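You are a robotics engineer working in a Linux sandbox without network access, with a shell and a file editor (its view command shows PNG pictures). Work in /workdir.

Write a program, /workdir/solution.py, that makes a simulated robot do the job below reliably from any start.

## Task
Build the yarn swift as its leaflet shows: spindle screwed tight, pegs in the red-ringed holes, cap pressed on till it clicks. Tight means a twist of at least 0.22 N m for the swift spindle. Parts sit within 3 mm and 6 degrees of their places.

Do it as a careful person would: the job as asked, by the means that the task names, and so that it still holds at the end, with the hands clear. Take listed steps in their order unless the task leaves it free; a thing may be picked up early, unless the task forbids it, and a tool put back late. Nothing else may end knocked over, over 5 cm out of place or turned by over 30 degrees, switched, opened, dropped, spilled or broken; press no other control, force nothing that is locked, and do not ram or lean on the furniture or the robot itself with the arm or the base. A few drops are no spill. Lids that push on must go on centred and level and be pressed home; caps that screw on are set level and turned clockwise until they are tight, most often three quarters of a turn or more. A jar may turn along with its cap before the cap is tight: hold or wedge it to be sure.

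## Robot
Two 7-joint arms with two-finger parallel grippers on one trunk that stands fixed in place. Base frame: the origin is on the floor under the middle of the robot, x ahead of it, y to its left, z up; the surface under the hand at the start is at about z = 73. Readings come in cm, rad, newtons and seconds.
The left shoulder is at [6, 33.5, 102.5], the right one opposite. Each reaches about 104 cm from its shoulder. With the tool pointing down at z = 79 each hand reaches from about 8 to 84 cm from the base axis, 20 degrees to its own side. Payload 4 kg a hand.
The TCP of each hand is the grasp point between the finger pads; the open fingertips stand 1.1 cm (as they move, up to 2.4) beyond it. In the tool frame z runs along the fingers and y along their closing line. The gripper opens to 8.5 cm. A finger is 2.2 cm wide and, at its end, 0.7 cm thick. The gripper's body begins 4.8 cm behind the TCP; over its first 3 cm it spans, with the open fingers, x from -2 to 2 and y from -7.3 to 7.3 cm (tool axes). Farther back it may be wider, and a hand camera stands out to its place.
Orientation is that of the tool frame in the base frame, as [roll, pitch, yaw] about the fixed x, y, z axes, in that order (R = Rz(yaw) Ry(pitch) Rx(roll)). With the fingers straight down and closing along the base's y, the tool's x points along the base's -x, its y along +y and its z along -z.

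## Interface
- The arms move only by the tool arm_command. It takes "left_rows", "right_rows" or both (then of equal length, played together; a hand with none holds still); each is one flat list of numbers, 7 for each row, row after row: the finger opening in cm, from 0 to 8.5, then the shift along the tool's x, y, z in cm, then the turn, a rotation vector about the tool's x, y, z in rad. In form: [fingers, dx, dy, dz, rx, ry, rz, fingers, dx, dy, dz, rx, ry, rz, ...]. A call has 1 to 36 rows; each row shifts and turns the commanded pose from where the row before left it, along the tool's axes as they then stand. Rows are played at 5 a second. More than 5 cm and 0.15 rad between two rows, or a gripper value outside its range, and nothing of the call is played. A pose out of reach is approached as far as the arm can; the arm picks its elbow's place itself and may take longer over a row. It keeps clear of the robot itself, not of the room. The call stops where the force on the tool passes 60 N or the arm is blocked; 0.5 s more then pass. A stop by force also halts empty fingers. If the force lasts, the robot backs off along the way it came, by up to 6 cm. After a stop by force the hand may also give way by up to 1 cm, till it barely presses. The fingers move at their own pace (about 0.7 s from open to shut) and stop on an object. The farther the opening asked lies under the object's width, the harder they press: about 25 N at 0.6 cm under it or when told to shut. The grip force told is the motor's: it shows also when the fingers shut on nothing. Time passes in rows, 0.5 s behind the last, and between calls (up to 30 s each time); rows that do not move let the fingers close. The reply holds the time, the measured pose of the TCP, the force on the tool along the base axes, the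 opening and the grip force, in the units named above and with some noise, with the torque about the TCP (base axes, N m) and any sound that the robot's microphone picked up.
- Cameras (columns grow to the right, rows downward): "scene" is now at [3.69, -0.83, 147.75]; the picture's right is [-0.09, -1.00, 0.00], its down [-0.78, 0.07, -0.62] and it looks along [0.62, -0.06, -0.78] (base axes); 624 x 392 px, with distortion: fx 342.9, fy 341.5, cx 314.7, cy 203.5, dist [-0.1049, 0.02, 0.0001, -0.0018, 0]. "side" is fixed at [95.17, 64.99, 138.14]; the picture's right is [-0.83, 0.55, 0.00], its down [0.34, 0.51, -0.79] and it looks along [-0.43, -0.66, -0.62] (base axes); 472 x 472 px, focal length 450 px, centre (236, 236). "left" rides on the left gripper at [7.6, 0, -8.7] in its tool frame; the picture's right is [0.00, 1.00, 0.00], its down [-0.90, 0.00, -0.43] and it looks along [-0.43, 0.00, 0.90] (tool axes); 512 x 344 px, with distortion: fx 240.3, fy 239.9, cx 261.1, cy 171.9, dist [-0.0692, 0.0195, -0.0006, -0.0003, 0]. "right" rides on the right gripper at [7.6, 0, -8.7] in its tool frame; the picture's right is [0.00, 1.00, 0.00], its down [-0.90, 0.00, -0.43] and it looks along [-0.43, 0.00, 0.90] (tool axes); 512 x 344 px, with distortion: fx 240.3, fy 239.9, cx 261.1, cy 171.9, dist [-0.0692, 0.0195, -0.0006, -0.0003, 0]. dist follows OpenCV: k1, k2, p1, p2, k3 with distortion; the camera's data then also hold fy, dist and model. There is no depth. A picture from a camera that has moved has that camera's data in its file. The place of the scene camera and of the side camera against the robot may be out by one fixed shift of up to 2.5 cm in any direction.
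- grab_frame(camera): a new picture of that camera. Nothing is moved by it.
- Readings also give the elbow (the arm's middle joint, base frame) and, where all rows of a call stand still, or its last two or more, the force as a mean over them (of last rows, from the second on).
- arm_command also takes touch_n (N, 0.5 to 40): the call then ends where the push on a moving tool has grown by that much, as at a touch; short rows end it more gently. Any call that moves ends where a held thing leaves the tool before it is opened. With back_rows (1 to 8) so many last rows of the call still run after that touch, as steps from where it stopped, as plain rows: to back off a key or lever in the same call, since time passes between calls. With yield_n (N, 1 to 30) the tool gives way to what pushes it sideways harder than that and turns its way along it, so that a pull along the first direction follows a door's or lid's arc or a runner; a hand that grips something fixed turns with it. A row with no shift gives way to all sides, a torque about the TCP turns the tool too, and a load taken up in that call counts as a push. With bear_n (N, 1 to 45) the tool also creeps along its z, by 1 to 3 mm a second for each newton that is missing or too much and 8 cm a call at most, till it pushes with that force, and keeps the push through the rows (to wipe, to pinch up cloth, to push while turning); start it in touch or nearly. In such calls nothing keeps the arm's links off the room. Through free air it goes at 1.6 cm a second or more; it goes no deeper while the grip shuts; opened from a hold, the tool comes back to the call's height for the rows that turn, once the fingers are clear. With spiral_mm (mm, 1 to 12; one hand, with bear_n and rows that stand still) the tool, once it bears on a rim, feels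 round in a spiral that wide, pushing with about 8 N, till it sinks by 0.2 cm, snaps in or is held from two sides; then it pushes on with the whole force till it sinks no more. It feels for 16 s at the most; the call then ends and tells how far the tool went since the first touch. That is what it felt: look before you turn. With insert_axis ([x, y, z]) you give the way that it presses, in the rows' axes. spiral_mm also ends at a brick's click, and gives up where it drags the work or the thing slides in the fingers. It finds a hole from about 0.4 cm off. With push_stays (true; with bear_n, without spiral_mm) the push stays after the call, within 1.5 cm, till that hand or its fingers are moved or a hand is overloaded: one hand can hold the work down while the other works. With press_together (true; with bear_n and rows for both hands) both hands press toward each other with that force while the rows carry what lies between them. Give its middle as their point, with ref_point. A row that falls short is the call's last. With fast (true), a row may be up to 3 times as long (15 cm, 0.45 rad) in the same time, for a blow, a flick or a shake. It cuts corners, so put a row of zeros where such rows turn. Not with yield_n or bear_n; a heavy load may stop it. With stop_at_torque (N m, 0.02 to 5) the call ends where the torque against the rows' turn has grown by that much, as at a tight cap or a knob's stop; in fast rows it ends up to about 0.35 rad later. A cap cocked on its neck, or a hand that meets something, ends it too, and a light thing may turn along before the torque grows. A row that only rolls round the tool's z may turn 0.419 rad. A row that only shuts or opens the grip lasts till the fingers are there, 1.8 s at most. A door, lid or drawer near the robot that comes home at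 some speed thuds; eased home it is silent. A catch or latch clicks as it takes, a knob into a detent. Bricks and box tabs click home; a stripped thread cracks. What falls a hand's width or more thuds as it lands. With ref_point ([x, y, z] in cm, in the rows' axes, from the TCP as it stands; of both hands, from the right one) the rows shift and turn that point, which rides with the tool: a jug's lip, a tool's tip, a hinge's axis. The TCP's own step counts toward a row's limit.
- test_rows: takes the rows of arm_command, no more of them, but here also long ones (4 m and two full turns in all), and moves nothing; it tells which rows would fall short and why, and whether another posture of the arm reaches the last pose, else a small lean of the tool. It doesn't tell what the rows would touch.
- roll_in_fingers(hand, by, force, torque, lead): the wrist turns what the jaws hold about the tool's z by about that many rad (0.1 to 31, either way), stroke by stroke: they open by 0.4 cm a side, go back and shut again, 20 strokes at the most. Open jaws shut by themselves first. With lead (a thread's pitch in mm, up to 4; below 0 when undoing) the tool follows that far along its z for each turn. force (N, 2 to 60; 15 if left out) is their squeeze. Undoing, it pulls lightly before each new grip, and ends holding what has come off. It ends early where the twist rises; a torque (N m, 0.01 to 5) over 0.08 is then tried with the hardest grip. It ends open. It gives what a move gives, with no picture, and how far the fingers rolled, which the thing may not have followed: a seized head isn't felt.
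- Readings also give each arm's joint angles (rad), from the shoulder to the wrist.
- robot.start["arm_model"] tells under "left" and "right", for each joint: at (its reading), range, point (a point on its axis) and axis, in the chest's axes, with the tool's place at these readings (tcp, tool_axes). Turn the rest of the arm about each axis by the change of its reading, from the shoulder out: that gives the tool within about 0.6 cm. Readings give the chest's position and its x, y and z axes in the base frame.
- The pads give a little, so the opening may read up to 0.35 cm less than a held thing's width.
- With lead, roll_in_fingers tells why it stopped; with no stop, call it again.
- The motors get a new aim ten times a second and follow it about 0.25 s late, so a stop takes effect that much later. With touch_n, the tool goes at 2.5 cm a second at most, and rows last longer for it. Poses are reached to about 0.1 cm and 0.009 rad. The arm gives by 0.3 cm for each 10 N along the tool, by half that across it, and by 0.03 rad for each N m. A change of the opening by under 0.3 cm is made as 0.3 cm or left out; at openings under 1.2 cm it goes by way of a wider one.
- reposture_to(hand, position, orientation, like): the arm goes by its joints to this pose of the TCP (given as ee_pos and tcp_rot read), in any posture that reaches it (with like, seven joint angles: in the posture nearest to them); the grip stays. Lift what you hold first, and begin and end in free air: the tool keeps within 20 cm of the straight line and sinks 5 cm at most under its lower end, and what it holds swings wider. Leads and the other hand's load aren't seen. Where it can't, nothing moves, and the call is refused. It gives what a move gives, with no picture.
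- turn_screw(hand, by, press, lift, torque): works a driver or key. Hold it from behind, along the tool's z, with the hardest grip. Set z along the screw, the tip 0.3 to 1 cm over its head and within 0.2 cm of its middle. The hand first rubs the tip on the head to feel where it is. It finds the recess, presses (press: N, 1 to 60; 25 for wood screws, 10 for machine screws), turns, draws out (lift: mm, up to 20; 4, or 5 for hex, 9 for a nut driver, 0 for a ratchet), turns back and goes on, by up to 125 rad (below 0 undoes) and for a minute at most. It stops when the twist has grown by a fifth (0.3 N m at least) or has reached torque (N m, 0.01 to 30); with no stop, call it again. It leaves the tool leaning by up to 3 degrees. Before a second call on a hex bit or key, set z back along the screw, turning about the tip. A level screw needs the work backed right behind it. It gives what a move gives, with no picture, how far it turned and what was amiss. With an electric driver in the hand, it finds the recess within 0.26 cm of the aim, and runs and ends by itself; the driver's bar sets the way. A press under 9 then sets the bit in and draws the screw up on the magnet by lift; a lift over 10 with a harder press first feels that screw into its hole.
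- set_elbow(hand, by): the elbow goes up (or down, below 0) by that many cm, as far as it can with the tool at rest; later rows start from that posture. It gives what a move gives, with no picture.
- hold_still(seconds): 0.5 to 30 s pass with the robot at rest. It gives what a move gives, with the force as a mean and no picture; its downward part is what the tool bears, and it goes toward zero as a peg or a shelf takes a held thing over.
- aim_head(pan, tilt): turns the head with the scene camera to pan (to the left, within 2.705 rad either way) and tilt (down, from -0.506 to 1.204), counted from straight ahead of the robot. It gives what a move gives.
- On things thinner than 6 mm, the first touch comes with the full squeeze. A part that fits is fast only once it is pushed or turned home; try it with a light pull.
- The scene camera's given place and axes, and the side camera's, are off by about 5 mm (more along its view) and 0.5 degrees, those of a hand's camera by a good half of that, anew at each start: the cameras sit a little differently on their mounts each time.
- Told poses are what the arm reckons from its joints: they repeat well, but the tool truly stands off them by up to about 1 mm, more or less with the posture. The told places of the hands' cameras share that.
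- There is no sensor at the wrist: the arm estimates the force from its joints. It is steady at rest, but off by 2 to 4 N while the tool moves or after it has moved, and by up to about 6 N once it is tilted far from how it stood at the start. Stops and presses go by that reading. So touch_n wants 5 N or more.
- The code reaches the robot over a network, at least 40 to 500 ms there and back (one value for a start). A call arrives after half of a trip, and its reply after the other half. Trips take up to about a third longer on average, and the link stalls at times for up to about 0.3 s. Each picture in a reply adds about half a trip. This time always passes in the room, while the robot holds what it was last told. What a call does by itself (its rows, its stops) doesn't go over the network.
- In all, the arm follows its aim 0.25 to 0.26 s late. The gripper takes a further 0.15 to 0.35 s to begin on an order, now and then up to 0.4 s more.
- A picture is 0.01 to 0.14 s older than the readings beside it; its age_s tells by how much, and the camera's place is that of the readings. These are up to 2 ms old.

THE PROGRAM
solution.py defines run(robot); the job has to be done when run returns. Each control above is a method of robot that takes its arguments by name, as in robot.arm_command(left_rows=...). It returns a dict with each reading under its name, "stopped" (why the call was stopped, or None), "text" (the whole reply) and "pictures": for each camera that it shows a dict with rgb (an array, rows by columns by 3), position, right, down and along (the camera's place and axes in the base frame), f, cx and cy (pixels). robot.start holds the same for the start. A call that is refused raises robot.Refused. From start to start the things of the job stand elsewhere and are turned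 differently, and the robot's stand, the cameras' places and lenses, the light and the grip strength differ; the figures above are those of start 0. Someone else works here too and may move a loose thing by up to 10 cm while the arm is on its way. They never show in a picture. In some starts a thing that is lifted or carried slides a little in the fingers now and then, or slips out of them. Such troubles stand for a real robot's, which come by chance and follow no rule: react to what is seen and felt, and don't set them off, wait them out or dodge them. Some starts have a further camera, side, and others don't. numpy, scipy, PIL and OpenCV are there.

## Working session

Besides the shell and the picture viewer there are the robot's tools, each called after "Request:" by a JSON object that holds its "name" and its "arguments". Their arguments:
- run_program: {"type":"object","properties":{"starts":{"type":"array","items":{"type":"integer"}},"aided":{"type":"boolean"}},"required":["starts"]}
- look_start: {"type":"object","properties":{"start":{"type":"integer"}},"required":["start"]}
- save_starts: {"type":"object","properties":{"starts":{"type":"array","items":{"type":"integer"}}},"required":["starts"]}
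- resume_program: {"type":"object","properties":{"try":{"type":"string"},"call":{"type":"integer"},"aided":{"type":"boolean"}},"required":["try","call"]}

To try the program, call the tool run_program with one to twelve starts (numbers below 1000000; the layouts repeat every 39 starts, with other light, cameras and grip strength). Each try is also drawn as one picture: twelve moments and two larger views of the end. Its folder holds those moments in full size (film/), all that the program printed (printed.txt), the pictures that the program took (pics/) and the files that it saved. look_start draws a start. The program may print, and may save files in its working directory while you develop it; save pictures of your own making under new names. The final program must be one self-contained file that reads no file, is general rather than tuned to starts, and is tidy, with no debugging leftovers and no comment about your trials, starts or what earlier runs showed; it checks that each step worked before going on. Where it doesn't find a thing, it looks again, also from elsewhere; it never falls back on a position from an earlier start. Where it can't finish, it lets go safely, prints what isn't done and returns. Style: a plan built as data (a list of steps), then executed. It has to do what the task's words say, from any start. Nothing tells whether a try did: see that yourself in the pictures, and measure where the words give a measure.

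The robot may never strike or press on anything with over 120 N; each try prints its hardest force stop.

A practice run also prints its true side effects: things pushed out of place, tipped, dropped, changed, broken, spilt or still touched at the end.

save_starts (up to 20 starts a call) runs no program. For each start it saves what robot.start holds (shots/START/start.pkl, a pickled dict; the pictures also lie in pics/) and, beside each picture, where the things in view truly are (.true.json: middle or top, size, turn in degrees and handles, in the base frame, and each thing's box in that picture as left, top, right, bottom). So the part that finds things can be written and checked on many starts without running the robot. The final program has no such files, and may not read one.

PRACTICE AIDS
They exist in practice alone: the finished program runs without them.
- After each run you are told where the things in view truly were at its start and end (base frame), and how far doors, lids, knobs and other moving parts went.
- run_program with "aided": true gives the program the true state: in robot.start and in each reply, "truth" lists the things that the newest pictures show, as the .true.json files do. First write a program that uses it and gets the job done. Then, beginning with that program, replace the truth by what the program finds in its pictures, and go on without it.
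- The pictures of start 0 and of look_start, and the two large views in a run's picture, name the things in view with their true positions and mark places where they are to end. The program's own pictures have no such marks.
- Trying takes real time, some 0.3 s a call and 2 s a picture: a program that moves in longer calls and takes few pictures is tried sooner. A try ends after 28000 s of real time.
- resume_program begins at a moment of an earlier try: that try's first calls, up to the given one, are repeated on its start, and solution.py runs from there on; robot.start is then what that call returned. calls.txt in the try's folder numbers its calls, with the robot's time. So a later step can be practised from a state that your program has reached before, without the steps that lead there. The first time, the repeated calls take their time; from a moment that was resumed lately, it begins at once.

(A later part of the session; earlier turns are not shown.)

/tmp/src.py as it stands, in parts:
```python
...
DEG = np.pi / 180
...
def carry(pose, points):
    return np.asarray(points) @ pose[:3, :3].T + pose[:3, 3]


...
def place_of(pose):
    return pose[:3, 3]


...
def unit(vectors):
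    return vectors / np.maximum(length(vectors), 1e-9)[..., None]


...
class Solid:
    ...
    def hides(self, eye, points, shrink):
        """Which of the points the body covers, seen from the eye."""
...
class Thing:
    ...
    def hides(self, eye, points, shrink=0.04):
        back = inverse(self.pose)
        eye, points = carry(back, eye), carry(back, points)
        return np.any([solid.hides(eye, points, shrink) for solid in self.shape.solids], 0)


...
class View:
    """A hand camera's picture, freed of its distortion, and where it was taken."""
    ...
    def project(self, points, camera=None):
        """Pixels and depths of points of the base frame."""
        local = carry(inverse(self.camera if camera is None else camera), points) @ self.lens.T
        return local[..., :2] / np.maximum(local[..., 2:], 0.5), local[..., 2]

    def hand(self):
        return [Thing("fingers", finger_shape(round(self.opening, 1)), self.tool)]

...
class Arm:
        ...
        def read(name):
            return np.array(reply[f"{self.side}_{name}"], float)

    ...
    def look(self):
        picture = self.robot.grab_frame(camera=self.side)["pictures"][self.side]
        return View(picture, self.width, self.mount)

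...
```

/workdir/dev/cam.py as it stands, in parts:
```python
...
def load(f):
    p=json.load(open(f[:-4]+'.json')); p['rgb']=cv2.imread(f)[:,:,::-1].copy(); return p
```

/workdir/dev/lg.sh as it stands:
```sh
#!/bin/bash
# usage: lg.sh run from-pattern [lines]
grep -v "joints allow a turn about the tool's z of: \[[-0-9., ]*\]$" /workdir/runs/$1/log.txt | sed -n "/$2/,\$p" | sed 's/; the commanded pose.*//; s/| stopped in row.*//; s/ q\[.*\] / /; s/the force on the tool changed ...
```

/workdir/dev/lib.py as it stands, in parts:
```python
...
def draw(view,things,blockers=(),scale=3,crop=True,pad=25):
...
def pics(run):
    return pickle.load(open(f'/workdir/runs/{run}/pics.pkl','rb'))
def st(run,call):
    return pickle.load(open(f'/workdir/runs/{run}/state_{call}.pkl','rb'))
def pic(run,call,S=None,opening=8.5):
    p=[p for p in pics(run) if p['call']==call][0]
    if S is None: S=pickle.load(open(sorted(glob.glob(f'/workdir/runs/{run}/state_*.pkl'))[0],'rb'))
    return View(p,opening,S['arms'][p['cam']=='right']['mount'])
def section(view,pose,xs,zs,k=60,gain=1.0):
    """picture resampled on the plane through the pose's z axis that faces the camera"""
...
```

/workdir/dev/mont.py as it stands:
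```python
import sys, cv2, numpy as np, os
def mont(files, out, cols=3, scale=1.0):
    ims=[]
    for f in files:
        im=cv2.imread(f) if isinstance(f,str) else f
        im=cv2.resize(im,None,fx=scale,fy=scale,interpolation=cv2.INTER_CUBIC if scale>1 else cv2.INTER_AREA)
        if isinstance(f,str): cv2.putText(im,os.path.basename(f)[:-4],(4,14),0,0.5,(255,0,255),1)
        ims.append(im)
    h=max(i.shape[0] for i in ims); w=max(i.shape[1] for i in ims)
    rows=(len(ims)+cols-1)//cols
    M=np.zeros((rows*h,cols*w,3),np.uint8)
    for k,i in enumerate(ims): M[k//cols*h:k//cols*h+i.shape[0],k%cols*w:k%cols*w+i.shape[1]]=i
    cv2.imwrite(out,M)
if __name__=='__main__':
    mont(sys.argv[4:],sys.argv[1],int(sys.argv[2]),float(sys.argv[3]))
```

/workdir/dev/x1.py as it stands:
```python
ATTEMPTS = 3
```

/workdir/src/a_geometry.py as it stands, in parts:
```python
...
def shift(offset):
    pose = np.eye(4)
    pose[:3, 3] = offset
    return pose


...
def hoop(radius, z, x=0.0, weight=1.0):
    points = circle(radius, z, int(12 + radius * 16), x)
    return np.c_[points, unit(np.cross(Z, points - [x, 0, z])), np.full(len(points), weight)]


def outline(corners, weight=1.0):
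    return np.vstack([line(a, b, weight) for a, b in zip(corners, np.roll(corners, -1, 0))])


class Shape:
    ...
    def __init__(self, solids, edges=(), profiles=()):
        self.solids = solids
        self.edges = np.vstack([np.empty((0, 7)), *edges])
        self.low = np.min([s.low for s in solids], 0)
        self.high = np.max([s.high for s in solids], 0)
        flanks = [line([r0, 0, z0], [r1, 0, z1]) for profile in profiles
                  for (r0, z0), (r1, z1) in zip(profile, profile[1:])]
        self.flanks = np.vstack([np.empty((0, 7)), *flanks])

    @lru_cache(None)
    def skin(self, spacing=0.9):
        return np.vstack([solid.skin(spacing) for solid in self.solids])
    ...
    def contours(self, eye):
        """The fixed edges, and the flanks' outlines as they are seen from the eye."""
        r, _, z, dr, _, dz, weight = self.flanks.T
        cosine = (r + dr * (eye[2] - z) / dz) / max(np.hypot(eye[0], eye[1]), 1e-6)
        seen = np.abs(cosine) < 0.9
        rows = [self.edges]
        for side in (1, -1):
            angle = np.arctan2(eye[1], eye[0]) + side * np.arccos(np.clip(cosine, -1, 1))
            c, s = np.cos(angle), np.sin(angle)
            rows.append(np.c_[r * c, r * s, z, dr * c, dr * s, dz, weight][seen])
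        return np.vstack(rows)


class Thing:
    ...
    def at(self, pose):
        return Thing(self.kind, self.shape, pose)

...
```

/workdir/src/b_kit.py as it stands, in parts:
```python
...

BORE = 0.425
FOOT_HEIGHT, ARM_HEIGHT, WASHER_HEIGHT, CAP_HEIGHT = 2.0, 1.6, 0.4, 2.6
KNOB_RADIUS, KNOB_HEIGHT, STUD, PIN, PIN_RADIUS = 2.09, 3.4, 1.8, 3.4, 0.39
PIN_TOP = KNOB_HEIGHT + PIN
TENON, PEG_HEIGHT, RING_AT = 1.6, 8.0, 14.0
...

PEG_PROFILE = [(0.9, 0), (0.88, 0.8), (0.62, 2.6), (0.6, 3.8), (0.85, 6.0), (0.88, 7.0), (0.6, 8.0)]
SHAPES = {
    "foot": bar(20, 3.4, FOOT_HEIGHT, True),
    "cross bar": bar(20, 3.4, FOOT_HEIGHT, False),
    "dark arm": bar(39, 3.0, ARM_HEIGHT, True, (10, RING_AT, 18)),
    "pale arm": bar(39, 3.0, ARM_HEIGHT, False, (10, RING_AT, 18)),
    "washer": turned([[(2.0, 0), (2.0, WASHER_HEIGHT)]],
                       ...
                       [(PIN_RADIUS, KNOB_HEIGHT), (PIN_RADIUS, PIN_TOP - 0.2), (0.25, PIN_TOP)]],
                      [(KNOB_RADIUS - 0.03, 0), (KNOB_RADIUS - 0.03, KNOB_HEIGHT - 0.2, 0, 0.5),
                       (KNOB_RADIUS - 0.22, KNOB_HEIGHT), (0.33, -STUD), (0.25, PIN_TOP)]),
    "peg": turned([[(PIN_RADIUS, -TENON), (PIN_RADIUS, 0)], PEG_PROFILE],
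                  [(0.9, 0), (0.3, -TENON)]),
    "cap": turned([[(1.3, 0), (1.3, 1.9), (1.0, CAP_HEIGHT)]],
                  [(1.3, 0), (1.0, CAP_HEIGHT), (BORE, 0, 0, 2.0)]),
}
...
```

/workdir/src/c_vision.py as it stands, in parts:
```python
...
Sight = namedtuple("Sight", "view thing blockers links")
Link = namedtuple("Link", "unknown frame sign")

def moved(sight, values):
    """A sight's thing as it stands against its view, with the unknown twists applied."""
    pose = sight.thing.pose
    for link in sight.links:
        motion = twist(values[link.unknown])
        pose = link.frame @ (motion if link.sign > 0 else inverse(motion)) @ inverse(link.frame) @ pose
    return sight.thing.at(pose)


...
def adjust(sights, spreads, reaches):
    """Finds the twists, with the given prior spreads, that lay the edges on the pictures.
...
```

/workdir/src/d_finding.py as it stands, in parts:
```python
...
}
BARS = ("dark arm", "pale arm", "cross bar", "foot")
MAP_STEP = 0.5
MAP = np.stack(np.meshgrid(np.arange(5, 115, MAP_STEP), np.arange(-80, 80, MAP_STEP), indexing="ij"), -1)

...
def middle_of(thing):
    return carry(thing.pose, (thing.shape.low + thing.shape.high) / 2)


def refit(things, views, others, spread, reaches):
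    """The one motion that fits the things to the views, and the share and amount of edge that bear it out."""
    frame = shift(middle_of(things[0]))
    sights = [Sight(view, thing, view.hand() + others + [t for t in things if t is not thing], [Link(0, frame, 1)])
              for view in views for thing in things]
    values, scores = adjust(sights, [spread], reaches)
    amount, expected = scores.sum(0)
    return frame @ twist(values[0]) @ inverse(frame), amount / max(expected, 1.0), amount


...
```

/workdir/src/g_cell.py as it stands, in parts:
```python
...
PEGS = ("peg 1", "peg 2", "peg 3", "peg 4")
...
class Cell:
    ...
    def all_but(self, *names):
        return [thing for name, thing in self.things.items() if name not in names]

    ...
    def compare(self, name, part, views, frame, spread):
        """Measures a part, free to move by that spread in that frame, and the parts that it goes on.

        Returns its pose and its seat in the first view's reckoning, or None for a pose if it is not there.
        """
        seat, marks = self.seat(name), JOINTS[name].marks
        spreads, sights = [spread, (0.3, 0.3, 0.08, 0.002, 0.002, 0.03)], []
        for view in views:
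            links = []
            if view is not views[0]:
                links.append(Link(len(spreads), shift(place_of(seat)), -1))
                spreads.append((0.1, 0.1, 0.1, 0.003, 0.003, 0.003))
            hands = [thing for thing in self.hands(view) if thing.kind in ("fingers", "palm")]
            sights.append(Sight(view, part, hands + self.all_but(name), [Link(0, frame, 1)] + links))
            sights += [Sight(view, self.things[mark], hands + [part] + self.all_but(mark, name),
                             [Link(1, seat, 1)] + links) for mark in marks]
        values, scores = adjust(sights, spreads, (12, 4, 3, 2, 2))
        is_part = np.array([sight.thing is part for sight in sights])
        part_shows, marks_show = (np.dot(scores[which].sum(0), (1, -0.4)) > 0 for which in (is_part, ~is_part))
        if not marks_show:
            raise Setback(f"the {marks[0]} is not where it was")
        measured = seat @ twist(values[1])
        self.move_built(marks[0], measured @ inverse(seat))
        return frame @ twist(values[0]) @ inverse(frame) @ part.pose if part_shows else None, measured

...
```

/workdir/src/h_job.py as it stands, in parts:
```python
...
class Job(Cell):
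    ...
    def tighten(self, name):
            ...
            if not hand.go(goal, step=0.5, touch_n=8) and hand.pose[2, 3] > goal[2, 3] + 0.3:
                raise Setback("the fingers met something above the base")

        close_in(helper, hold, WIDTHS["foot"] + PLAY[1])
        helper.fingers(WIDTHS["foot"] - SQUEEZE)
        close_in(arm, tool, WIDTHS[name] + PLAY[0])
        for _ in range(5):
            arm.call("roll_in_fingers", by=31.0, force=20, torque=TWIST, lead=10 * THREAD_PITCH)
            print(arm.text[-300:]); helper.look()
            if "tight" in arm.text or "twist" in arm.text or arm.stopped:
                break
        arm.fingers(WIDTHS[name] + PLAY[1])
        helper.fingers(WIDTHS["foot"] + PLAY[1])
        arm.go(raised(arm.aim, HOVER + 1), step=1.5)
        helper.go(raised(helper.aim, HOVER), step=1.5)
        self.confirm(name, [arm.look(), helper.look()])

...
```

Request:
{"name": "resume_program", "arguments": {"try": "009_start1", "call": 63}}

```text
start 1: the program ran to its end; ended at 510 s after 103 calls; force stops 0; side effects: none; picture: runs/010_start1/film.png
truly, at the start (base frame, cm): swift foot middle [58.0, 9.1, 74.9], turned 73.0 degrees; short cross bar middle [57.2, 22.0, 74.9], turned 2.0 degrees; white nylon washer middle [50.5, 31.8, 74.9], turned -88.0 degrees; dark swift arm middle [40.8, 18.6, 74.7], turned -88.0 degrees; pale swift arm middle [42.0, -25.4, 74.7], turned -88.0 degrees; skein peg middle [57.0, -28.0, 78.9], turned -88.0 degrees; skein peg middle [57.3, -37.0, 78.9], turned -88.0 degrees; skein peg middle [65.0, -27.8, 78.9], turned -88.0 degrees; skein peg middle [65.3, -36.8, 78.9], turned -88.0 degrees; swift spindle middle [57.2, 32.8, 76.1], turned 146.0 degrees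; red spindle cap middle [69.7, -12.5, 75.2], turned -104.0 degrees; green work board middle [65.4, -2.8, 74.4], turned -88.0 degrees; yarn swift leaflet middle [84.4, -2.3, 87.2], turned -88.0 degrees; red jumper middle [52.5, -62.4, 75.3], its own corners (two of the hem, then the upper outer ends) [[49.4, -56.2, 73.3], [61.4, -71.1, 73.3], [52.9, -69.6, 76.5], [49.7, -60.5, 73.1]], the middle of its top edge [58.8, -62.4, 73.4], 18% lying open
truly, at the end (base frame, cm): swift foot middle [55.7, 12.6, 74.9], turned 0.0 degrees; short cross bar middle [55.7, 12.6, 74.9], turned 91.0 degrees; white nylon washer middle [55.7, 12.6, 79.5], turned -102.0 degrees; dark swift arm middle [55.7, 12.6, 80.5], turned -134.0 degrees; pale swift arm middle [55.7, 12.6, 80.5], turned -44.0 degrees; skein peg middle [57.0, -28.0, 78.9], turned -88.0 degrees; skein peg middle [57.3, -37.0, 78.9], turned -88.0 degrees; skein peg middle [65.0, -27.8, 78.9], turned -88.0 degrees; skein peg middle [65.3, -36.8, 78.9], turned -88.0 degrees; swift spindle middle [55.7, 12.6, 78.4], turned 15.0 degrees; red spindle cap middle [69.7, -12.5, 75.2], turned -104.0 degrees; red jumper middle [52.5, -62.4, 75.3], its own corners (two of the hem, then the upper outer ends) [[49.4, -56.2, 73.3], [61.4, -71.1, 73.3], [52.9, -69.6, 76.5], [49.7, -60.5, 73.1]], the middle of its top edge [58.8, -62.4, 73.4], 18% lying open; green work board middle [65.4, -2.8, 74.4], turned -88.0 degrees; yarn swift leaflet middle [84.4, -2.3, 87.2], turned -88.0 degrees
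6.24
right_grasp_force: 0.1
right_joint angles: [0.869, 1.126, 0.374, 0.815, -0.349, 1.243, -2.669]
right_elbow: [30.99, -4.3, 120.4]
chest position: [0.02, -0.0, 102.48]
chest axes: [[1.0, 0.0, 0.0], [0.0, 1.0, 0.0], [0.0, 0.0, 1.0]]
head pan, tilt: [-0.143, 0.977]
fingers rolled: 15.708
strokes: 6
6.12
right_grasp_force: 0.0
right_joint angles: [0.883, 1.141, 0.44, 0.798, -0.421, 1.274, -2.813]
right_elbow: [30.8, -3.71, 119.71]
chest position: [0.02, -0.0, 102.48]
chest axes: [[1.0, 0.0, 0.0], [0.0, 1.0, 0.0], [0.0, 0.0, 1.0]]
head pan, tilt: [-0.143, 0.977]
fingers rolled: 12.741
strokes: 5
, 0.321, 0.824, -0.316, 1.227, -2.213]
right_elbow: [31.59, -4.9, 120.61]
chest position: [0.02, -0.0, 102.48]
chest axes: [[1.0, 0.0, 0.0], [0.0, 1.0, 0.0], [0.0, 0.0, 1.0]]
head pan, tilt: [-0.143, 0.977]
fingers rolled: 8.988
strokes: 5
stopped: the twist at the wrist rose to the torque asked for
fit peg 1: the peg 1 is not where it was
fit peg 1: the peg 1 is not where it was
fit peg 1: the peg 1 is not where it was
Not done Step(action='fit', part='peg 1')
```

```bash
cd /workdir; dev/lg.sh 010_start1 "tighten" 140
```

```text
tighten spindle
  #64 t125.8 l n36  p[55.36, 22.58, 85.5] w4.45 F[2.2, -0.4, -1.3] M[-0.08, 0.15, -0.14] 
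  #65 t127.2 l n3  p[55.36, 22.56, 81.51] w4.45 F[1.8, 0.4, -1.5] M[-0.13, 0.12, -0.12]  
locate foot 
     fit1 locate [-0.032 -0.081 -0.032  0.     0.    -0.002] foot:100/123 cros:67/92 spin:84/135
  #67 t129.1 l n2  p[55.34, 22.47, 80.52] w4.45 F[1.1, 1.0, -1.5] M[-0.21, 0.07, -0.02]  
  #68 t131.9 l n10 {'touch_n': 8} p[55.34, 22.47, 76.58] w4.45 F[1.3, 1.5, -1.7] M[-0.45, -0.03, -0.2] 
  #69 t133.9 l n1  p[55.46, 22.45, 76.62] w3.39 F[1.0, 0.9, -1.9] M[-0.43, -0.07, -0.19]  
  #70 t136.9 r n10  p[55.7, 12.47, 84.38] w6.44 F[0.3, 0.0, -0.3] M[0.07, 0.03, 0.0] 
locate foot 
     fit2 locate [ 0.085  0.068 -0.038 -0.     0.    -0.002] foot:80/102 cros:58/73 spin:49/113
  #72 t138.7 r n2  p[55.7, 12.53, 83.4] w6.44 F[-0.4, -0.5, -0.4] M[0.09, -0.02, 0.04]  
  #73 t141.6 r n10 {'touch_n': 8} p[55.73, 12.53, 79.35] w6.44 F[-0.3, -0.7, 1.1] M[0.24, -0.07, -0.06] 
  #74 t207.7 roll_in r n0 {'by': 31.0, 'force': 20, 'torque': 0.3, 'lead': 1.25} p[55.73, 12.65, 79.25] w6.24 F[-0.7, -1.8, -0.9] M[0.35, -0.09, 0.07]  
     > fingers rolled: 15.708 | strokes: 6
  #76 t269.8 roll_in r n0 {'by': 31.0, 'force': 20, 'torque': 0.3, 'lead': 1.25} p[55.7, 12.59, 79.12] w6.12 F[-0.6, -0.4, 1.0] M[0.13, -0.19, 0.01]  
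     > fingers rolled: 12.741 | strokes: 5
  #78 t326.9 roll_in r n0 {'by': 31.0, 'force': 20, 'torque': 0.3, 'lead': 1.25} p[55.7, 12.63, 79.09] w6.16 F[-0.9, -1.6, -0.4] M[0.29, -0.08, -0.05]  the twist at the wrist rose to the torque asked for
     > fingers rolled: 8.988 | strokes: 5 | stopped: the twist at the wrist rose to the torque asked for
  #80 t328.8 r n1  p[55.69, 12.63, 79.09] w5.26 F[-1.0, -1.6, -0.4] M[0.29, -0.09, -0.07]  
  #81 t330.2 l n1  p[55.44, 22.45, 76.62] w4.41 F[0.5, 0.0, -2.1] M[-0.09, -0.02, 0.07]  
  #82 t332.3 r n6  p[55.67, 12.56, 85.13] w5.26 F[-1.1, 0.0, 0.0] M[0.0, -0.27, -0.1]  
  #83 t334.1 l n5  p[55.33, 22.49, 81.53] w4.41 F[2.2, 0.3, -1.5] M[-0.1, 0.06, -0.2]  
compare spindle    
     fit3 compare [0.107 0.079 0.028 0.004 0.01  0.001] [ 0.168  0.055  0.     0.    -0.     0.   ] [0.126 0.085 0.003 0.001 0.002 0.002] spin:51/108 foot:50/106 cros:80/91 spin:83/132 foot:94/106 cros:51/57
=== tighten spindle at call 85
      board      [65.48 -2.77 73.83]  1.6
      dark arm   [40.86 18.62 73.83]  91.5
      pale arm   [ 42.06 -25.42  73.83]  91.6
      peg 1      [ 57.13 -28.04  75.63]  6.6
      peg 2      [ 57.38 -37.04  75.63]  5.2
      peg 3      [ 65.15 -27.84  75.63]  5.3
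      peg 4      [ 65.37 -36.82  75.63]  7.7
      washer     [50.51 31.88 74.63]  1.2
      cap        [ 69.8  -12.46  73.83]  -7.6
      foot       [55.84 12.64 73.83]  1.2
      cross bar  [55.84 12.64 73.83]  91.2
      spindle    [55.84 12.64 75.83]  1.2
fit washer
pick washer [left cost 0.2 open 6.2]
  #86 t338.1 l n7  p[50.66, 32.18, 81.66] w6.2 F[1.0, -0.5, -0.2] M[0.17, 0.12, 0.09]  
locate washer 
     fit4 locate [ 0.003 -0.047 -0.     0.    -0.    -0.004] wash:70/82
  #88 t339.8 l n2  p[50.63, 32.03, 80.47] w6.2 F[0.9, 0.5, 0.5] M[-0.02, 0.06, 0.05]  
  #89 t342.6 l n10 {'touch_n': 8} p[50.63, 32.09, 76.47] w6.2 F[1.7, 0.5, 0.3] M[0.09, 0.18, 0.07] 
  #90 t344.9 l n1  p[50.64, 32.09, 76.51] w3.86 F[1.7, 0.5, 0.3] M[0.08, 0.2, 0.07]  
  #91 t346.7 l n5  p[50.63, 32.11, 79.53] w3.86 F[1.1, 0.0, -1.1] M[0.06, 0.19, 0.1]  
bring_over left washer
park right
  #92 t352.3 r n21  p[43.11, -46.05, 99.81] w5.26 F[-0.6, -1.0, -0.1] M[0.21, -0.14, -0.13] 
  #93 t356.0 l n14  p[55.97, 12.8, 85.88] w3.86 F[1.3, 1.8, 0.3] M[-0.22, 0.2, -0.05] 
watch right 
  #94 t359.6 r n13  p[52.79, 1.73, 84.42] w8.5 F[-0.2, -2.1, 0.4] M[0.19, -0.34, 0.07] 
compare washer    
     fit5 compare [-0.166 -0.002 -0.049 -0.002  0.017  0.   ] [-0.161 -0.024 -0.012  0.001 -0.    -0.018] [-0.152  0.027  0.011  0.001 -0.001  0.   ] wash:73/86 foot:78/91 cros:44/92 spin:36/90 wash:58/75 foot:96/106 cros:27/62 sp
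  #97 t362.5 l n3  p[55.96, 12.89, 84.86] w3.86 F[1.5, -0.4, -1.4] M[0.0, 0.26, 0.05]  
compare washer    
     fit6 compare [ 0.006  0.005  0.007 -0.001  0.002  0.   ] [-0.003 -0.016 -0.019  0.001 -0.    -0.   ] [-0.165  0.022 -0.013  0.001 -0.001  0.   ] wash:74/86 foot:81/94 cros:39/84 spin:35/82 wash:57/76 foot:93/106 cros:28/59 sp
  #100 t365.1 l n2  p[55.93, 12.92, 84.78] w3.86 F[1.1, 0.5, -0.5] M[-0.06, 0.18, 0.05]  
  #101 t370.5 l n23 {'touch_n': 6} p[55.91, 12.9, 81.46] w3.86 F[2.6, 0.2, 0.6] M[-0.14, 0.26, 0.05] 
let_go left
  #102 t371.9 l n1  p[55.9, 12.91, 81.47] w4.95 F[2.1, 0.4, 0.5] M[-0.13, 0.26, 0.04]  
  #103 t374.0 l n6  p[55.86, 12.95, 86.49] w4.95 F[0.9, -0.6, -1.5] M[0.15, 0.12, -0.02]  
compare washer    
     fit7 compare [-0.004  0.013 -0.081  0.005  0.001 -0.   ] [ 0.007  0.01  -0.041  0.001 -0.     0.003] [-0.144  0.004 -0.017 -0.001 -0.     0.   ] wash:53/70 foot:79/98 cros:46/92 spin:61/109 wash:50/62 foot:91/105 cros:45/83 s
=== fit washer at call 105
      foot       [55.69 12.62 73.83]  0.3
      cross bar  [55.69 12.62 73.83]  90.3
      spindle    [55.69 12.62 75.83]  0.3
      washer     [55.69 12.62 79.23]  0.3
fit dark arm
pick dark arm [right cost 0.1 open 5.2]
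park left
  #106 t381.0 l n15  p[42.91, 46.02, 99.82] w4.95 F[1.9, 0.1, -0.5] M[0.05, 0.17, 0.01] 
  #107 t383.6 r n8  p[40.92, 15.2, 81.51] w5.23 F[0.0, -0.5, 0.1] M[0.2, -0.08, -0.08]  
locate dark arm 
     fit8 locate [ 0.037 -0.126  0.    -0.    -0.    -0.001] dark:314/363
  #109 t385.5 r n2  p[41.04, 15.15, 80.35] w5.23 F[-1.3, -0.1, -0.9] M[0.05, -0.2, 0.08]  
  #110 t388.3 r n10 {'touch_n': 8} p[41.06, 15.09, 76.36] w5.23 F[-2.1, -0.6, -0.5] M[0.19, -0.37, -0.08] 
  #111 t390.5 r n1  p[41.04, 15.09, 76.37] w3.0 F[-2.1, -0.5, -0.8] M[0.22, -0.36, -0.03]  
  #112 t392.3 r n5  p[41.03, 15.13, 79.33] w3.0 F[-2.1, -2.7, -1.4] M[0.41, -0.38, -0.06]  
bring_over right dark arm
  #113 t396.1 r n14  p[53.38, 10.23, 86.56] w3.0 F[-1.7, -1.0, -0.9] M[0.23, -0.23, -0.05] 
watch left 
  #114 t401.9 l n24  p[49.94, 23.28, 95.01] w8.5 F[0.5, 0.4, -1.6] M[-0.24, -0.03, -0.08] 
compare dark arm    
     fit9 compare [ 0.053 -0.006 -0.114  0.003  0.004 -0.005] [ 0.069 -0.071 -0.01  -0.001 -0.001  0.013] [ 0.06  -0.03   0.054  0.003  0.     0.   ] dark:134/260 foot:36/77 cros:56/76 spin:0/0 wash:0/0 dark:447/505 foot:81/106 cr
  #117 t404.8 r n3  p[53.27, 10.18, 85.45] w3.0 F[-0.8, -0.7, -0.2] M[0.18, -0.26, -0.09]  
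compare dark arm    
     fit10 compare [ 0.002  0.003  0.003 -0.    -0.001 -0.   ] [-0.026  0.01   0.014 -0.001 -0.001  0.004] [ 0.05  -0.048  0.079  0.002  0.001  0.001] dark:138/260 foot:32/73 cros:60/75 spin:0/0 wash:0/0 dark:473/521 foot:79/110 c
  #120 t407.7 r n2  p[53.22, 10.07, 85.44] w3.0 F[-0.8, -2.5, -0.9] M[0.43, -0.17, -0.11]  
  #121 t409.2 r n2  p[53.26, 10.11, 85.36] w3.0 F[-0.6, -1.1, -1.5] M[0.24, -0.15, -0.06]  
  #122 t414.8 r n24 {'touch_n': 6} p[53.3, 10.11, 82.14] w3.0 F[-1.3, -0.9, 2.9] M[0.15, -0.28, -0.03] 
let_go right
  #123 t416.2 r n1  p[53.28, 10.12, 81.93] w4.06 F[-1.2, -0.8, 0.2] M[0.1, -0.3, -0.02]  
  #124 t418.2 r n6  p[53.31, 10.09, 86.97] w4.06 F[-2.5, -1.0, -0.3] M[0.19, -0.36, -0.03]  
compare dark arm    
     fit11 compare [ 0.002  0.01   0.074  0.004 -0.002 -0.   ] [-0.013  0.016 -0.005 -0.    -0.001 -0.009] [ 0.051 -0.029  0.088  0.001  0.    -0.001] dark:290/353 foot:51/85 cros:55/79 spin:23/42 wash:10/18 dark:496/554 foot:59/7
=== fit dark arm at call 126
      foot       [55.76 12.62 73.83]  0.7
      cross bar  [55.76 12.62 73.83]  90.7
      spindle    [55.76 12.62 75.83]  0.7
      washer     [55.76 12.62 79.23]  0.7
      dark arm   [55.76 12.62 79.63]  45.7
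fit pale arm
pick pale arm [left cost 0.1 open 5.2]
park right
  #127 t425.1 r n14  p[42.83, -45.91, 100.11] w4.06 F[-0.8, -0.9, 0.7] M[0.17, -0.18, -0.01] 
  #128 t429.0 repostu r n0 {'position': [43.0, -46.0, 99.83103257901372]} p[42.99, -46.01, 99.81] w4.06 F[-0.6, -0.5, -1.6] M[0.19, -0.14, 0.07] 
  #129 t435.4 l n28  p[41.89, -21.96, 81.52] w5.23 F[-0.2, -0.2, 0.0] M[0.02, -0.02, 0.26] 
locate pale arm 
     fit12 locate [-0.023  0.156  0.     0.     0.    -0.002] pale:305/324
  #131 t437.2 l n2  p[42.08, -21.9, 80.53] w5.23 F[-0.1, -1.4, -0.5] M[0.19, 0.02, 0.14]  
  #132 t440.1 l n10 {'touch_n': 8} p[42.0, -21.91, 76.49] w5.23 F[2.0, -0.4, 1.3] M[0.16, 0.36, 0.14] 
  #133 t442.2 l n1  p[41.98, -21.93, 76.53] w3.0 F[2.2, -0.9, 0.9] M[0.37, 0.35, 0.13]  
  #134 t444.1 l n5  p[42.05, -21.9, 79.57] w3.0 F[0.5, -0.2, -2.0] M[0.21, 0.14, 0.11]  
bring_over left pale arm
  #135 t448.6 l n18  p[53.23, 15.06, 85.87] w3.0 F[0.3, -0.4, -1.9] M[0.21, 0.12, 0.05] 
watch right 
  #136 t453.9 r n22  p[47.39, 4.2, 93.89] w8.5 F[0.0, -0.2, -0.5] M[0.03, -0.2, 0.07] 
compare pale arm    
     fit13 compare [ 0.003 -0.006  0.081  0.003 -0.004  0.003] [ 0.088 -0.02   0.052  0.001  0.     0.01 ] [-0.042  0.06  -0.022  0.    -0.001 -0.   ] pale:124/201 dark:327/372 spin:0/0 pale:410/502 dark:342/410 spin:30/59
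  #139 t456.8 l n3  p[53.16, 15.03, 84.89] w3.0 F[0.8, 1.4, 0.9] M[-0.13, 0.12, 0.15]  
compare pale arm    
     fit14 compare [-0.001 -0.001 -0.001  0.002  0.     0.   ] [-0.004 -0.028  0.056  0.     0.    -0.   ] [-0.027  0.079 -0.012  0.    -0.001 -0.   ] pale:125/203 dark:292/338 spin:0/0 pale:427/514 dark:338/404 spin:19/41
  #142 t463.1 l n20 {'touch_n': 6} p[53.21, 15.02, 82.34] w3.0 F[-0.5, -0.7, 2.5] M[0.24, -0.02, 0.05] 
let_go left
  #143 t464.5 l n1  p[53.2, 15.01, 82.22] w4.06 F[0.2, -1.4, 0.9] M[0.26, 0.04, 0.03]  
  #144 t466.5 l n6  p[53.2, 14.96, 87.22] w4.06 F[1.3, -0.7, 1.0] M[0.27, 0.26, 0.09]  
compare pale arm    
     fit15 compare [-0.04   0.005  0.011 -0.004 -0.001  0.   ] [-0.004  0.031  0.033  0.     0.     0.   ] [-0.06   0.054 -0.027  0.    -0.    -0.   ] pale:292/313 dark:370/422 spin:17/24 pale:436/517 dark:346/386 spin:33/49
=== fit pale arm at call 146
      foot       [55.72 12.68 73.83]  0.7
      cross bar  [55.72 12.68 73.83]  90.7
      spindle    [55.72 12.68 75.83]  0.7
      washer     [55.72 12.68 79.23]  0.7
      dark arm   [55.72 12.68 79.63]  46.3
      pale arm   [55.72 12.68 79.63]  136.3
fit peg 1
pick peg 1 [left cost 0.9 open 4.0]
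```

```bash
cd /workdir; dev/lg.sh 010_start1 "fit peg 1" 30; cat > /tmp/t.py <<'E'
exec(open('/workdir/dev/lib.py').read())
ims=[]
S=st('010_start1',146)
for p in pics('010_start1'):
    if p['call']>146:
        v=View(p,4.0,S['arms'][p['cam']=='right']['mount']); print(p['call'],p['cam'],p['position'])
        ims.append(cv2.resize(v.image[:,:,::-1].clip(0,255).astype(np.uint8),None,fx=1,fy=1))
mont(ims[:4],'/tmp/m.png',2)
E
python3 /tmp/t.py
```

```text
fit peg 1
pick peg 1 [left cost 0.9 open 4.0]
park right
  #147 t475.1 r n22  p[43.03, -46.02, 99.89] w8.5 F[-0.8, 0.6, -0.2] M[-0.05, -0.3, -0.05] 
  #148 t478.3 l n11  p[57.09, -27.76, 87.97] w4.06 F[1.4, 1.0, -1.6] M[-0.18, 0.19, -0.01] 
locate peg 1 
     fit16 locate [ 0.264 -0.296 -0.    -0.    -0.    -0.   ] peg:10/17
  SETBACK in pick: the peg 1 is not where it was
  SETBACK in fit: the peg 1 is not where it was
recover peg 1
  #150 t480.1 l n1  p[57.08, -27.73, 87.97] w5.58 F[1.4, 1.0, -1.7] M[-0.18, 0.19, -0.01]  
  #151 t482.1 l n6  p[57.07, -27.74, 93.02] w5.58 F[1.4, -1.0, -1.0] M[0.16, 0.02, 0.06]  
search  
watch right   
  #152 t484.2 r n5  p[50.29, -40.07, 89.02] w8.5 F[-0.4, -1.4, -0.2] M[0.2, -0.17, 0.22]  
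find_again foot 
locate foot 
     fit17 locate [0. 0. 0. 0. 0. 0.] foot:0/0 cros:0/0 spin:0/0 wash:0/0
find_again dark arm 
locate dark arm 
     fit18 locate [0. 0. 0. 0. 0. 0.] dark:0/0 pale:0/0
find_again peg 1 
locate peg 1 
     fit19 locate [ 0.035  0.032  0.    -0.     0.    -0.   ] peg:54/74
watch left   
  #154 t487.9 l n9  p[55.31, 4.83, 94.73] w8.5 F[2.0, -1.1, 1.3] M[0.17, 0.24, 0.06] 
find_again foot 
locate foot 
     fit20 locate [ 0.061  0.046 -0.056  0.     0.     0.008] foot:0/0 cros:0/0 spin:0/0 wash:0/0 foot:41/60 cros:69/77 spin:17/26 wash:0/0
find_again dark arm 
149 left [ 58.54 -31.22  98.86]
153 right [ 51.44 -38.19 100.34]
155 left [ 55.32  -5.08 100.67]
157 left [ 57.66 -31.38  98.76]
162 right [ 51.48 -38.15 100.29]
164 left [ 55.46  -5.17 100.75]
166 left [ 57.52 -31.32  98.78]
```

View /tmp/m.png

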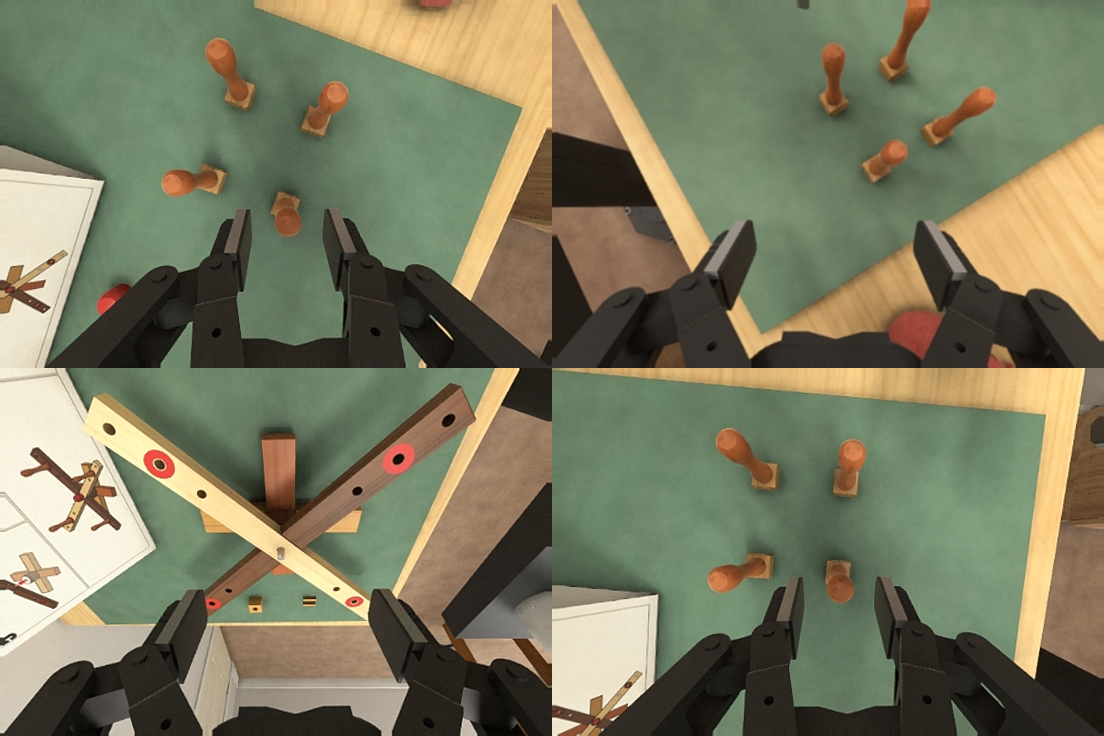

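```bash
cd /workdir; cat > /tmp/t.py <<'E'
exec(open('/workdir/dev/lib.py').read())
C=[]
for run,c in (('009_start4',44),('009_start0',None),('009_start1',63),('008_start0',49),('010_start1',146)):
    S=st(run,c) if c else pickle.load(open(sorted(glob.glob(f'runs/{run}/state_*'))[0],'rb'))
    for p in pics(run):
        v=View(p,4.0,S['arms'][p['cam']=='right']['mount'])
        for n,(k,P) in S['things'].items():
            if k in('peg','cap'):
                m=carry(P,Z*(4 if k=='peg' else 1.3)); px,d=v.project(m); r=place_of(v.camera)-m
                if d>5 and 40<px[0]<510 and 30<px[1]<300 and not v.hand()[0].hides(place_of(v.camera),carry(P,np.outer([0,1,2] if k=='cap' else [-1,2,5,8],Z)),-.5).any():
                    C.append((d/np.hypot(*unit(r)[:2])**2,k,run,p['call'],n,v,P,np.arccos(unit(r)[2])/DEG,d))
C.sort(key=lambda c:c[0]); ims=[]
for kind in('peg','cap'):
  for c in [c for c in C if c[1]==kind][:4]:
    print(c[1:5],c[7:]); ims.append(section(c[5],c[6],(-2,2),(-2.4,8.8) if kind=='peg' else (-1.5,4.5),55,1.1))
mont(ims,'/tmp/m.png',8)
E
python3 /tmp/t.py
```

```text
('peg', '008_start0', 14, 'peg 3') (np.float64(41.39374369888488), array(21.364))
('peg', '009_start0', 13, 'peg 3') (np.float64(41.33111518947154), array(21.489))
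('peg', '009_start4', 33, 'peg 3') (np.float64(40.972261603608665), array(21.427))
('peg', '009_start4', 13, 'peg 3') (np.float64(40.943110345960044), array(21.406))
('cap', '008_start0', 49, 'cap') (np.float64(47.056718778053316), array(16.404))
('cap', '010_start1', 119, 'cap') (np.float64(66.52397121402963), array(56.861))
('cap', '010_start1', 116, 'cap') (np.float64(66.52392398365255), array(56.861))
('cap', '010_start1', 126, 'cap') (np.float64(66.52401672286757), array(56.861))
```

View /tmp/m.png

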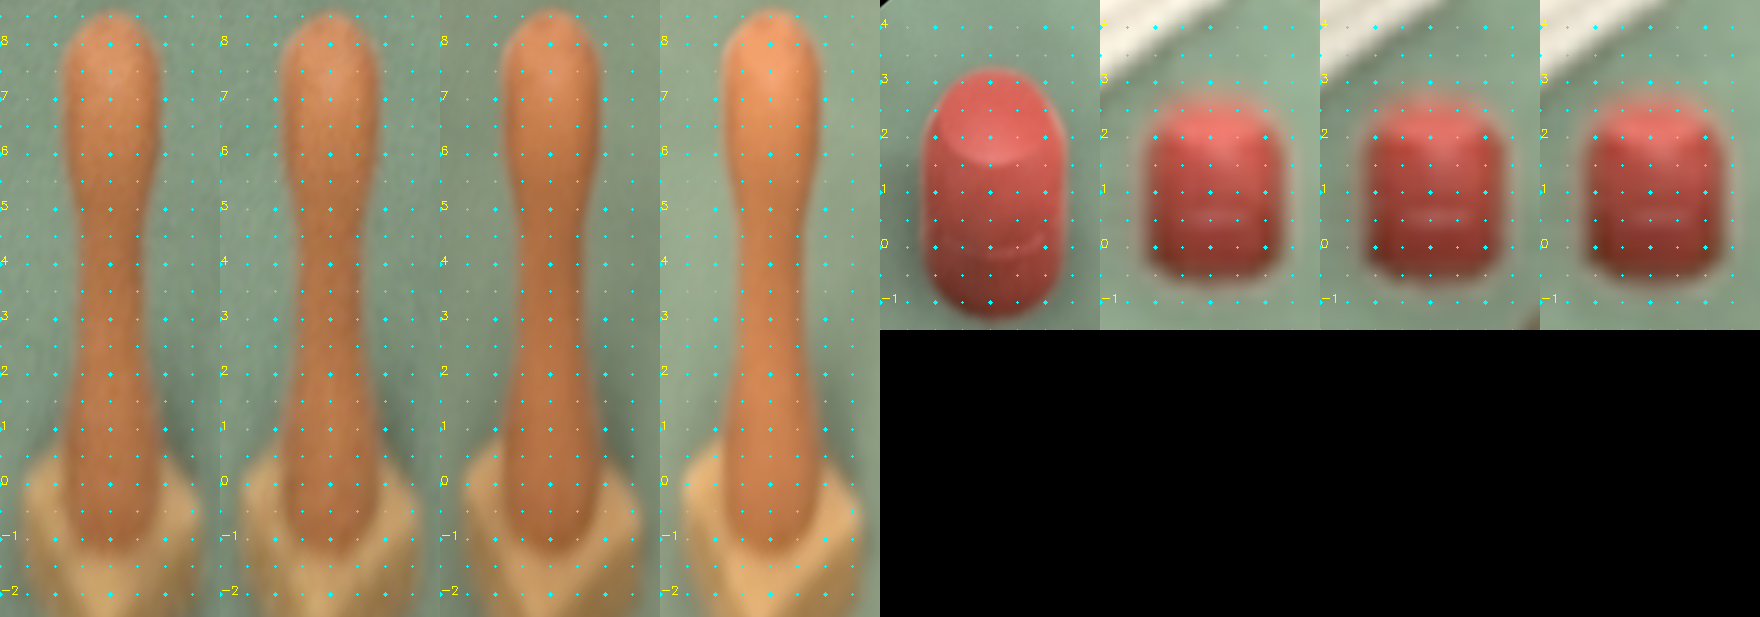

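```bash
cd /workdir; python3 - <<'E'
s=open('src/a_geometry.py').read()
s=s.replace('''        self.flanks = np.vstack([np.empty((0, 7)), *flanks])
''','''        self.flanks = np.vstack([np.empty((0, 7)), *flanks])
        bends = [bend(*rings) for profile in profiles for rings in zip(profile, profile[1:], profile[2:])]
        self.bends = np.vstack([np.empty((0, 13)), *bends])
''')
s=s.replace('''def outline(corners''','''def bend(below, ring, above):
    """The hoop where two flanks of a turned body meet, with the normals of both in each row."""
    rows = hoop(*ring)
    outward = unit(rows[:, :3] * [1, 1, 0])
    return np.hstack([rows] + [outward * dz - Z * dr for dr, dz in np.diff([below, ring, above], axis=0)])


def outline(corners''')
s=s.replace('''        """The fixed edges, and the flanks' outlines as they are seen from the eye."""''','''        """The fixed edges, and the outline of what is turned, as it is seen from the eye."""''')
s=s.replace('''        seen = np.abs(cosine) < 0.9
        rows = [self.edges]
''','''        seen = np.abs(cosine) < 0.95
        facing = (self.bends[:, 7:].reshape(-1, 2, 3) * (eye - self.bends[:, None, :3])).sum(2)
        rows = [self.edges, self.bends[facing.prod(1) < 0, :7]]
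''')
open('src/a_geometry.py','w').write(s)

s=open('src/b_kit.py').read()
s=s.replace("PEG_PROFILE = [(0.9, 0), (0.88, 0.8), (0.62, 2.6), (0.6, 3.8), (0.85, 6.0), (0.88, 7.0), (0.6, 8.0)]","PEG_PROFILE = [(0.9, 0), (0.89, 0.6), (0.63, 2.7), (0.62, 4.4), (0.89, 6.4), (0.88, 7.4), (0.55, PEG_HEIGHT)]")
s=s.replace("[(0.9, 0), (0.3, -TENON)]),","[(0.89, 0), (0.3, -TENON), (0.55, PEG_HEIGHT, 0, 0.5)]),")
s=s.replace("""[(KNOB_RADIUS - 0.03, 0), (KNOB_RADIUS - 0.03, KNOB_HEIGHT - 0.2, 0, 0.5),
                       (KNOB_RADIUS - 0.22, KNOB_HEIGHT), (0.33, -STUD), (0.25, PIN_TOP)]),""","""[(KNOB_RADIUS - 0.03, 0), (KNOB_RADIUS - 0.22, KNOB_HEIGHT), (0.33, -STUD), (0.25, PIN_TOP)]),""")
s=s.replace("[[(1.3, 0), (1.3, 1.9), (1.0, CAP_HEIGHT)]]","[[(1.3, 0), (1.3, 2.0), (0.95, CAP_HEIGHT)]]").replace("[(1.3, 0), (1.0, CAP_HEIGHT),","[(1.3, 0), (0.95, CAP_HEIGHT),")
open('src/b_kit.py','w').write(s)

s=open('src/c_vision.py').read()
s=s.replace('''def moved(sight, values):''','''def unknown(spreads, spread, frame, sign=1):
    """Adds an unknown twist with that prior spread to the list, and returns a link to it."""
    spreads.append(spread)
    return Link(len(spreads) - 1, frame, sign)


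def group_links(spreads, things, spread, frame):
    """Links for things that move as one, but for the play of a bar in another's notch."""
    whole = unknown(spreads, spread, frame)
    return [[unknown(spreads, (0.02, 0.02, 0, 0, 0, 0.015), thing.pose), whole] if n and thing.kind in BARS else [whole]
            for n, thing in enumerate(things)]


def moved(sight, values):''')
open('src/c_vision.py','w').write(s)

s=open('src/d_finding.py').read()
s=s.replace('BARS = ("dark arm", "pale arm", "cross bar", "foot")\n','')
s=s.replace('''    frame = shift(middle_of(things[0]))
    sights = [Sight(view, thing, view.hand() + others + [t for t in things if t is not thing], [Link(0, frame, 1)])
              for view in views for thing in things]
    values, scores = adjust(sights, [spread], reaches)
''','''    frame, spreads = shift(middle_of(things[0])), []
    linked = list(zip(things, group_links(spreads, things, spread, frame)))
    sights = [Sight(view, thing, view.hand() + others + [t for t in things if t is not thing], links)
              for view in views for thing, links in linked]
    values, scores = adjust(sights, spreads, reaches)
''')
open('src/d_finding.py','w').write(s)
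s=open('src/b_kit.py').read()
s=s.replace('BORE = 0.425\n','BARS = ("dark arm", "pale arm", "cross bar", "foot")\nBORE = 0.425\n')
open('src/b_kit.py','w').write(s)

s=open('src/g_cell.py').read()
i=s.index("        spreads, sights = [spread, (0.3");j=s.index("        values, scores = adjust(sights, spreads, (12, 4, 3, 2, 2))")
s=s[:i]+'''        spreads, sights = [], []
        part_links = [unknown(spreads, spread, frame)]
        mark_links = group_links(spreads, [self.things[mark] for mark in marks], (0.3, 0.3, 0.08, 0.002, 0.002, 0.03), seat)
        for n, view in enumerate(views):
            astray = [unknown(spreads, (0.15,) * 3 + (0.003,) * 3, shift(place_of(seat)), -1)] if n else []
            hands = [thing for thing in self.hands(view) if thing.kind in ("fingers", "palm")]
            sights.append(Sight(view, part, hands + self.all_but(name), part_links + astray))
            sights += [Sight(view, self.things[mark], hands + [part] + self.all_but(mark, name), links + astray)
                       for mark, links in zip(marks, mark_links)]
'''+s[j:]
open('src/g_cell.py','w').write(s)
s=open('src/h_job.py').read()
s=s.replace('''            print(arm.text[-300:]); helper.look()
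            if "tight" in arm.text or "twist" in arm.text or arm.stopped:
''','''            if arm.stopped:
''')
open('src/h_job.py','w').write(s)
E
python3 dev/build.py dev/x1.py runs/010_start1/state_146.pkl; cat > /tmp/t.py <<'E'
exec(open('/workdir/dev/lib.py').read())
S=st('010_start1',146); T={n:Thing(k,SHAPES[k],P) for n,(k,P) in S['things'].items()}
ims=[]
for c,o in((149,4.06),(157,4.06),(153,8.5)):
    v=pic('010_start1',c,S,o); ts=[]
    for n in PEGS:
        m,sh,am=refit([T[n]],[v],[t for k,t in T.items() if k!=n],(0.5,0.5,0,0,0,0.06),(12,4,3,2)); ts.append(T[n].at(m@T[n].pose)); print(c,n,ts[-1].pose[:2,3],round(sh,2),round(am))
    ims.append(draw(v,ts,[T['board']],3,pad=8))
mont(ims,'/tmp/m.png',3)
E
python3 /tmp/t.py
```

```text
1865 lines
149 peg 1 [ 57.057 -27.91 ] 0.61 30
149 peg 2 [ 57.338 -36.932] 0.73 67
149 peg 3 [ 65.082 -27.728] 0.82 77
149 peg 4 [ 65.318 -36.736] 0.83 76
157 peg 1 [ 57.076 -27.926] 0.61 32
157 peg 2 [ 57.334 -36.925] 0.72 69
157 peg 3 [ 65.099 -27.723] 0.81 74
157 peg 4 [ 65.337 -36.738] 0.81 77
153 peg 1 [ 57.155 -28.015] 0.77 70
153 peg 2 [ 57.384 -37.075] 0.69 63
153 peg 3 [ 65.132 -27.864] 0.84 63
153 peg 4 [ 65.418 -36.883] 0.79 76
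```

Request:
{"name": "resume_program", "arguments": {"try": "010_start1", "call": 146}}

```text
start 1: the program ran to its end; ended at 688 s after 120 calls; force stops 0; side effects: none; picture: runs/011_start1/film.png
truly, at the start (base frame, cm): swift foot middle [58.0, 9.1, 74.9], turned 73.0 degrees; short cross bar middle [57.2, 22.0, 74.9], turned 2.0 degrees; white nylon washer middle [50.5, 31.8, 74.9], turned -88.0 degrees; dark swift arm middle [40.8, 18.6, 74.7], turned -88.0 degrees; pale swift arm middle [42.0, -25.4, 74.7], turned -88.0 degrees; skein peg middle [57.0, -28.0, 78.9], turned -88.0 degrees; skein peg middle [57.3, -37.0, 78.9], turned -88.0 degrees; skein peg middle [65.0, -27.8, 78.9], turned -88.0 degrees; skein peg middle [65.3, -36.8, 78.9], turned -88.0 degrees; swift spindle middle [57.2, 32.8, 76.1], turned 146.0 degrees; red spindle cap middle [69.7, -12.5, 75.2], turned -104.0 degrees; green work board middle [65.4, -2.8, 74.4], turned -88.0 degrees; yarn swift leaflet middle [84.4, -2.3, 87.2], turned -88.0 degrees; red jumper middle [52.5, -62.4, 75.3], its own corners (two of the hem, then the upper outer ends) [[49.4, -56.2, 73.3], [61.4, -71.1, 73.3], [52.9, -69.6, 76.5], [49.7, -60.5, 73.1]], the middle of its top edge [58.8, -62.4, 73.4], 18% lying open
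truly, at the end (base frame, cm): swift foot middle [55.7, 12.7, 74.9], turned 0.0 degrees; short cross bar middle [55.7, 12.7, 74.9], turned 91.0 degrees; white nylon washer middle [55.7, 12.7, 79.5], turned -102.0 degrees; dark swift arm middle [55.7, 12.7, 80.5], turned -134.0 degrees; pale swift arm middle [55.7, 12.7, 80.5], turned -44.0 degrees; skein peg middle [65.3, 22.8, 84.7], turned -49.0 degrees; skein peg middle [46.0, 2.5, 84.7], turned -47.0 degrees; skein peg middle [45.6, 22.4, 84.7], turned -47.0 degrees; skein peg middle [65.8, 3.0, 84.7], turned -64.0 degrees; swift spindle middle [55.7, 12.7, 78.4], turned 15.0 degrees; red spindle cap middle [55.7, 12.7, 82.8], turned -81.0 degrees; green work board middle [65.4, -2.8, 74.4], turned -88.0 degrees; yarn swift leaflet middle [84.4, -2.3, 87.2], turned -88.0 degrees
fit peg 3: the peg 3 does not sit in the fingers as it should
```

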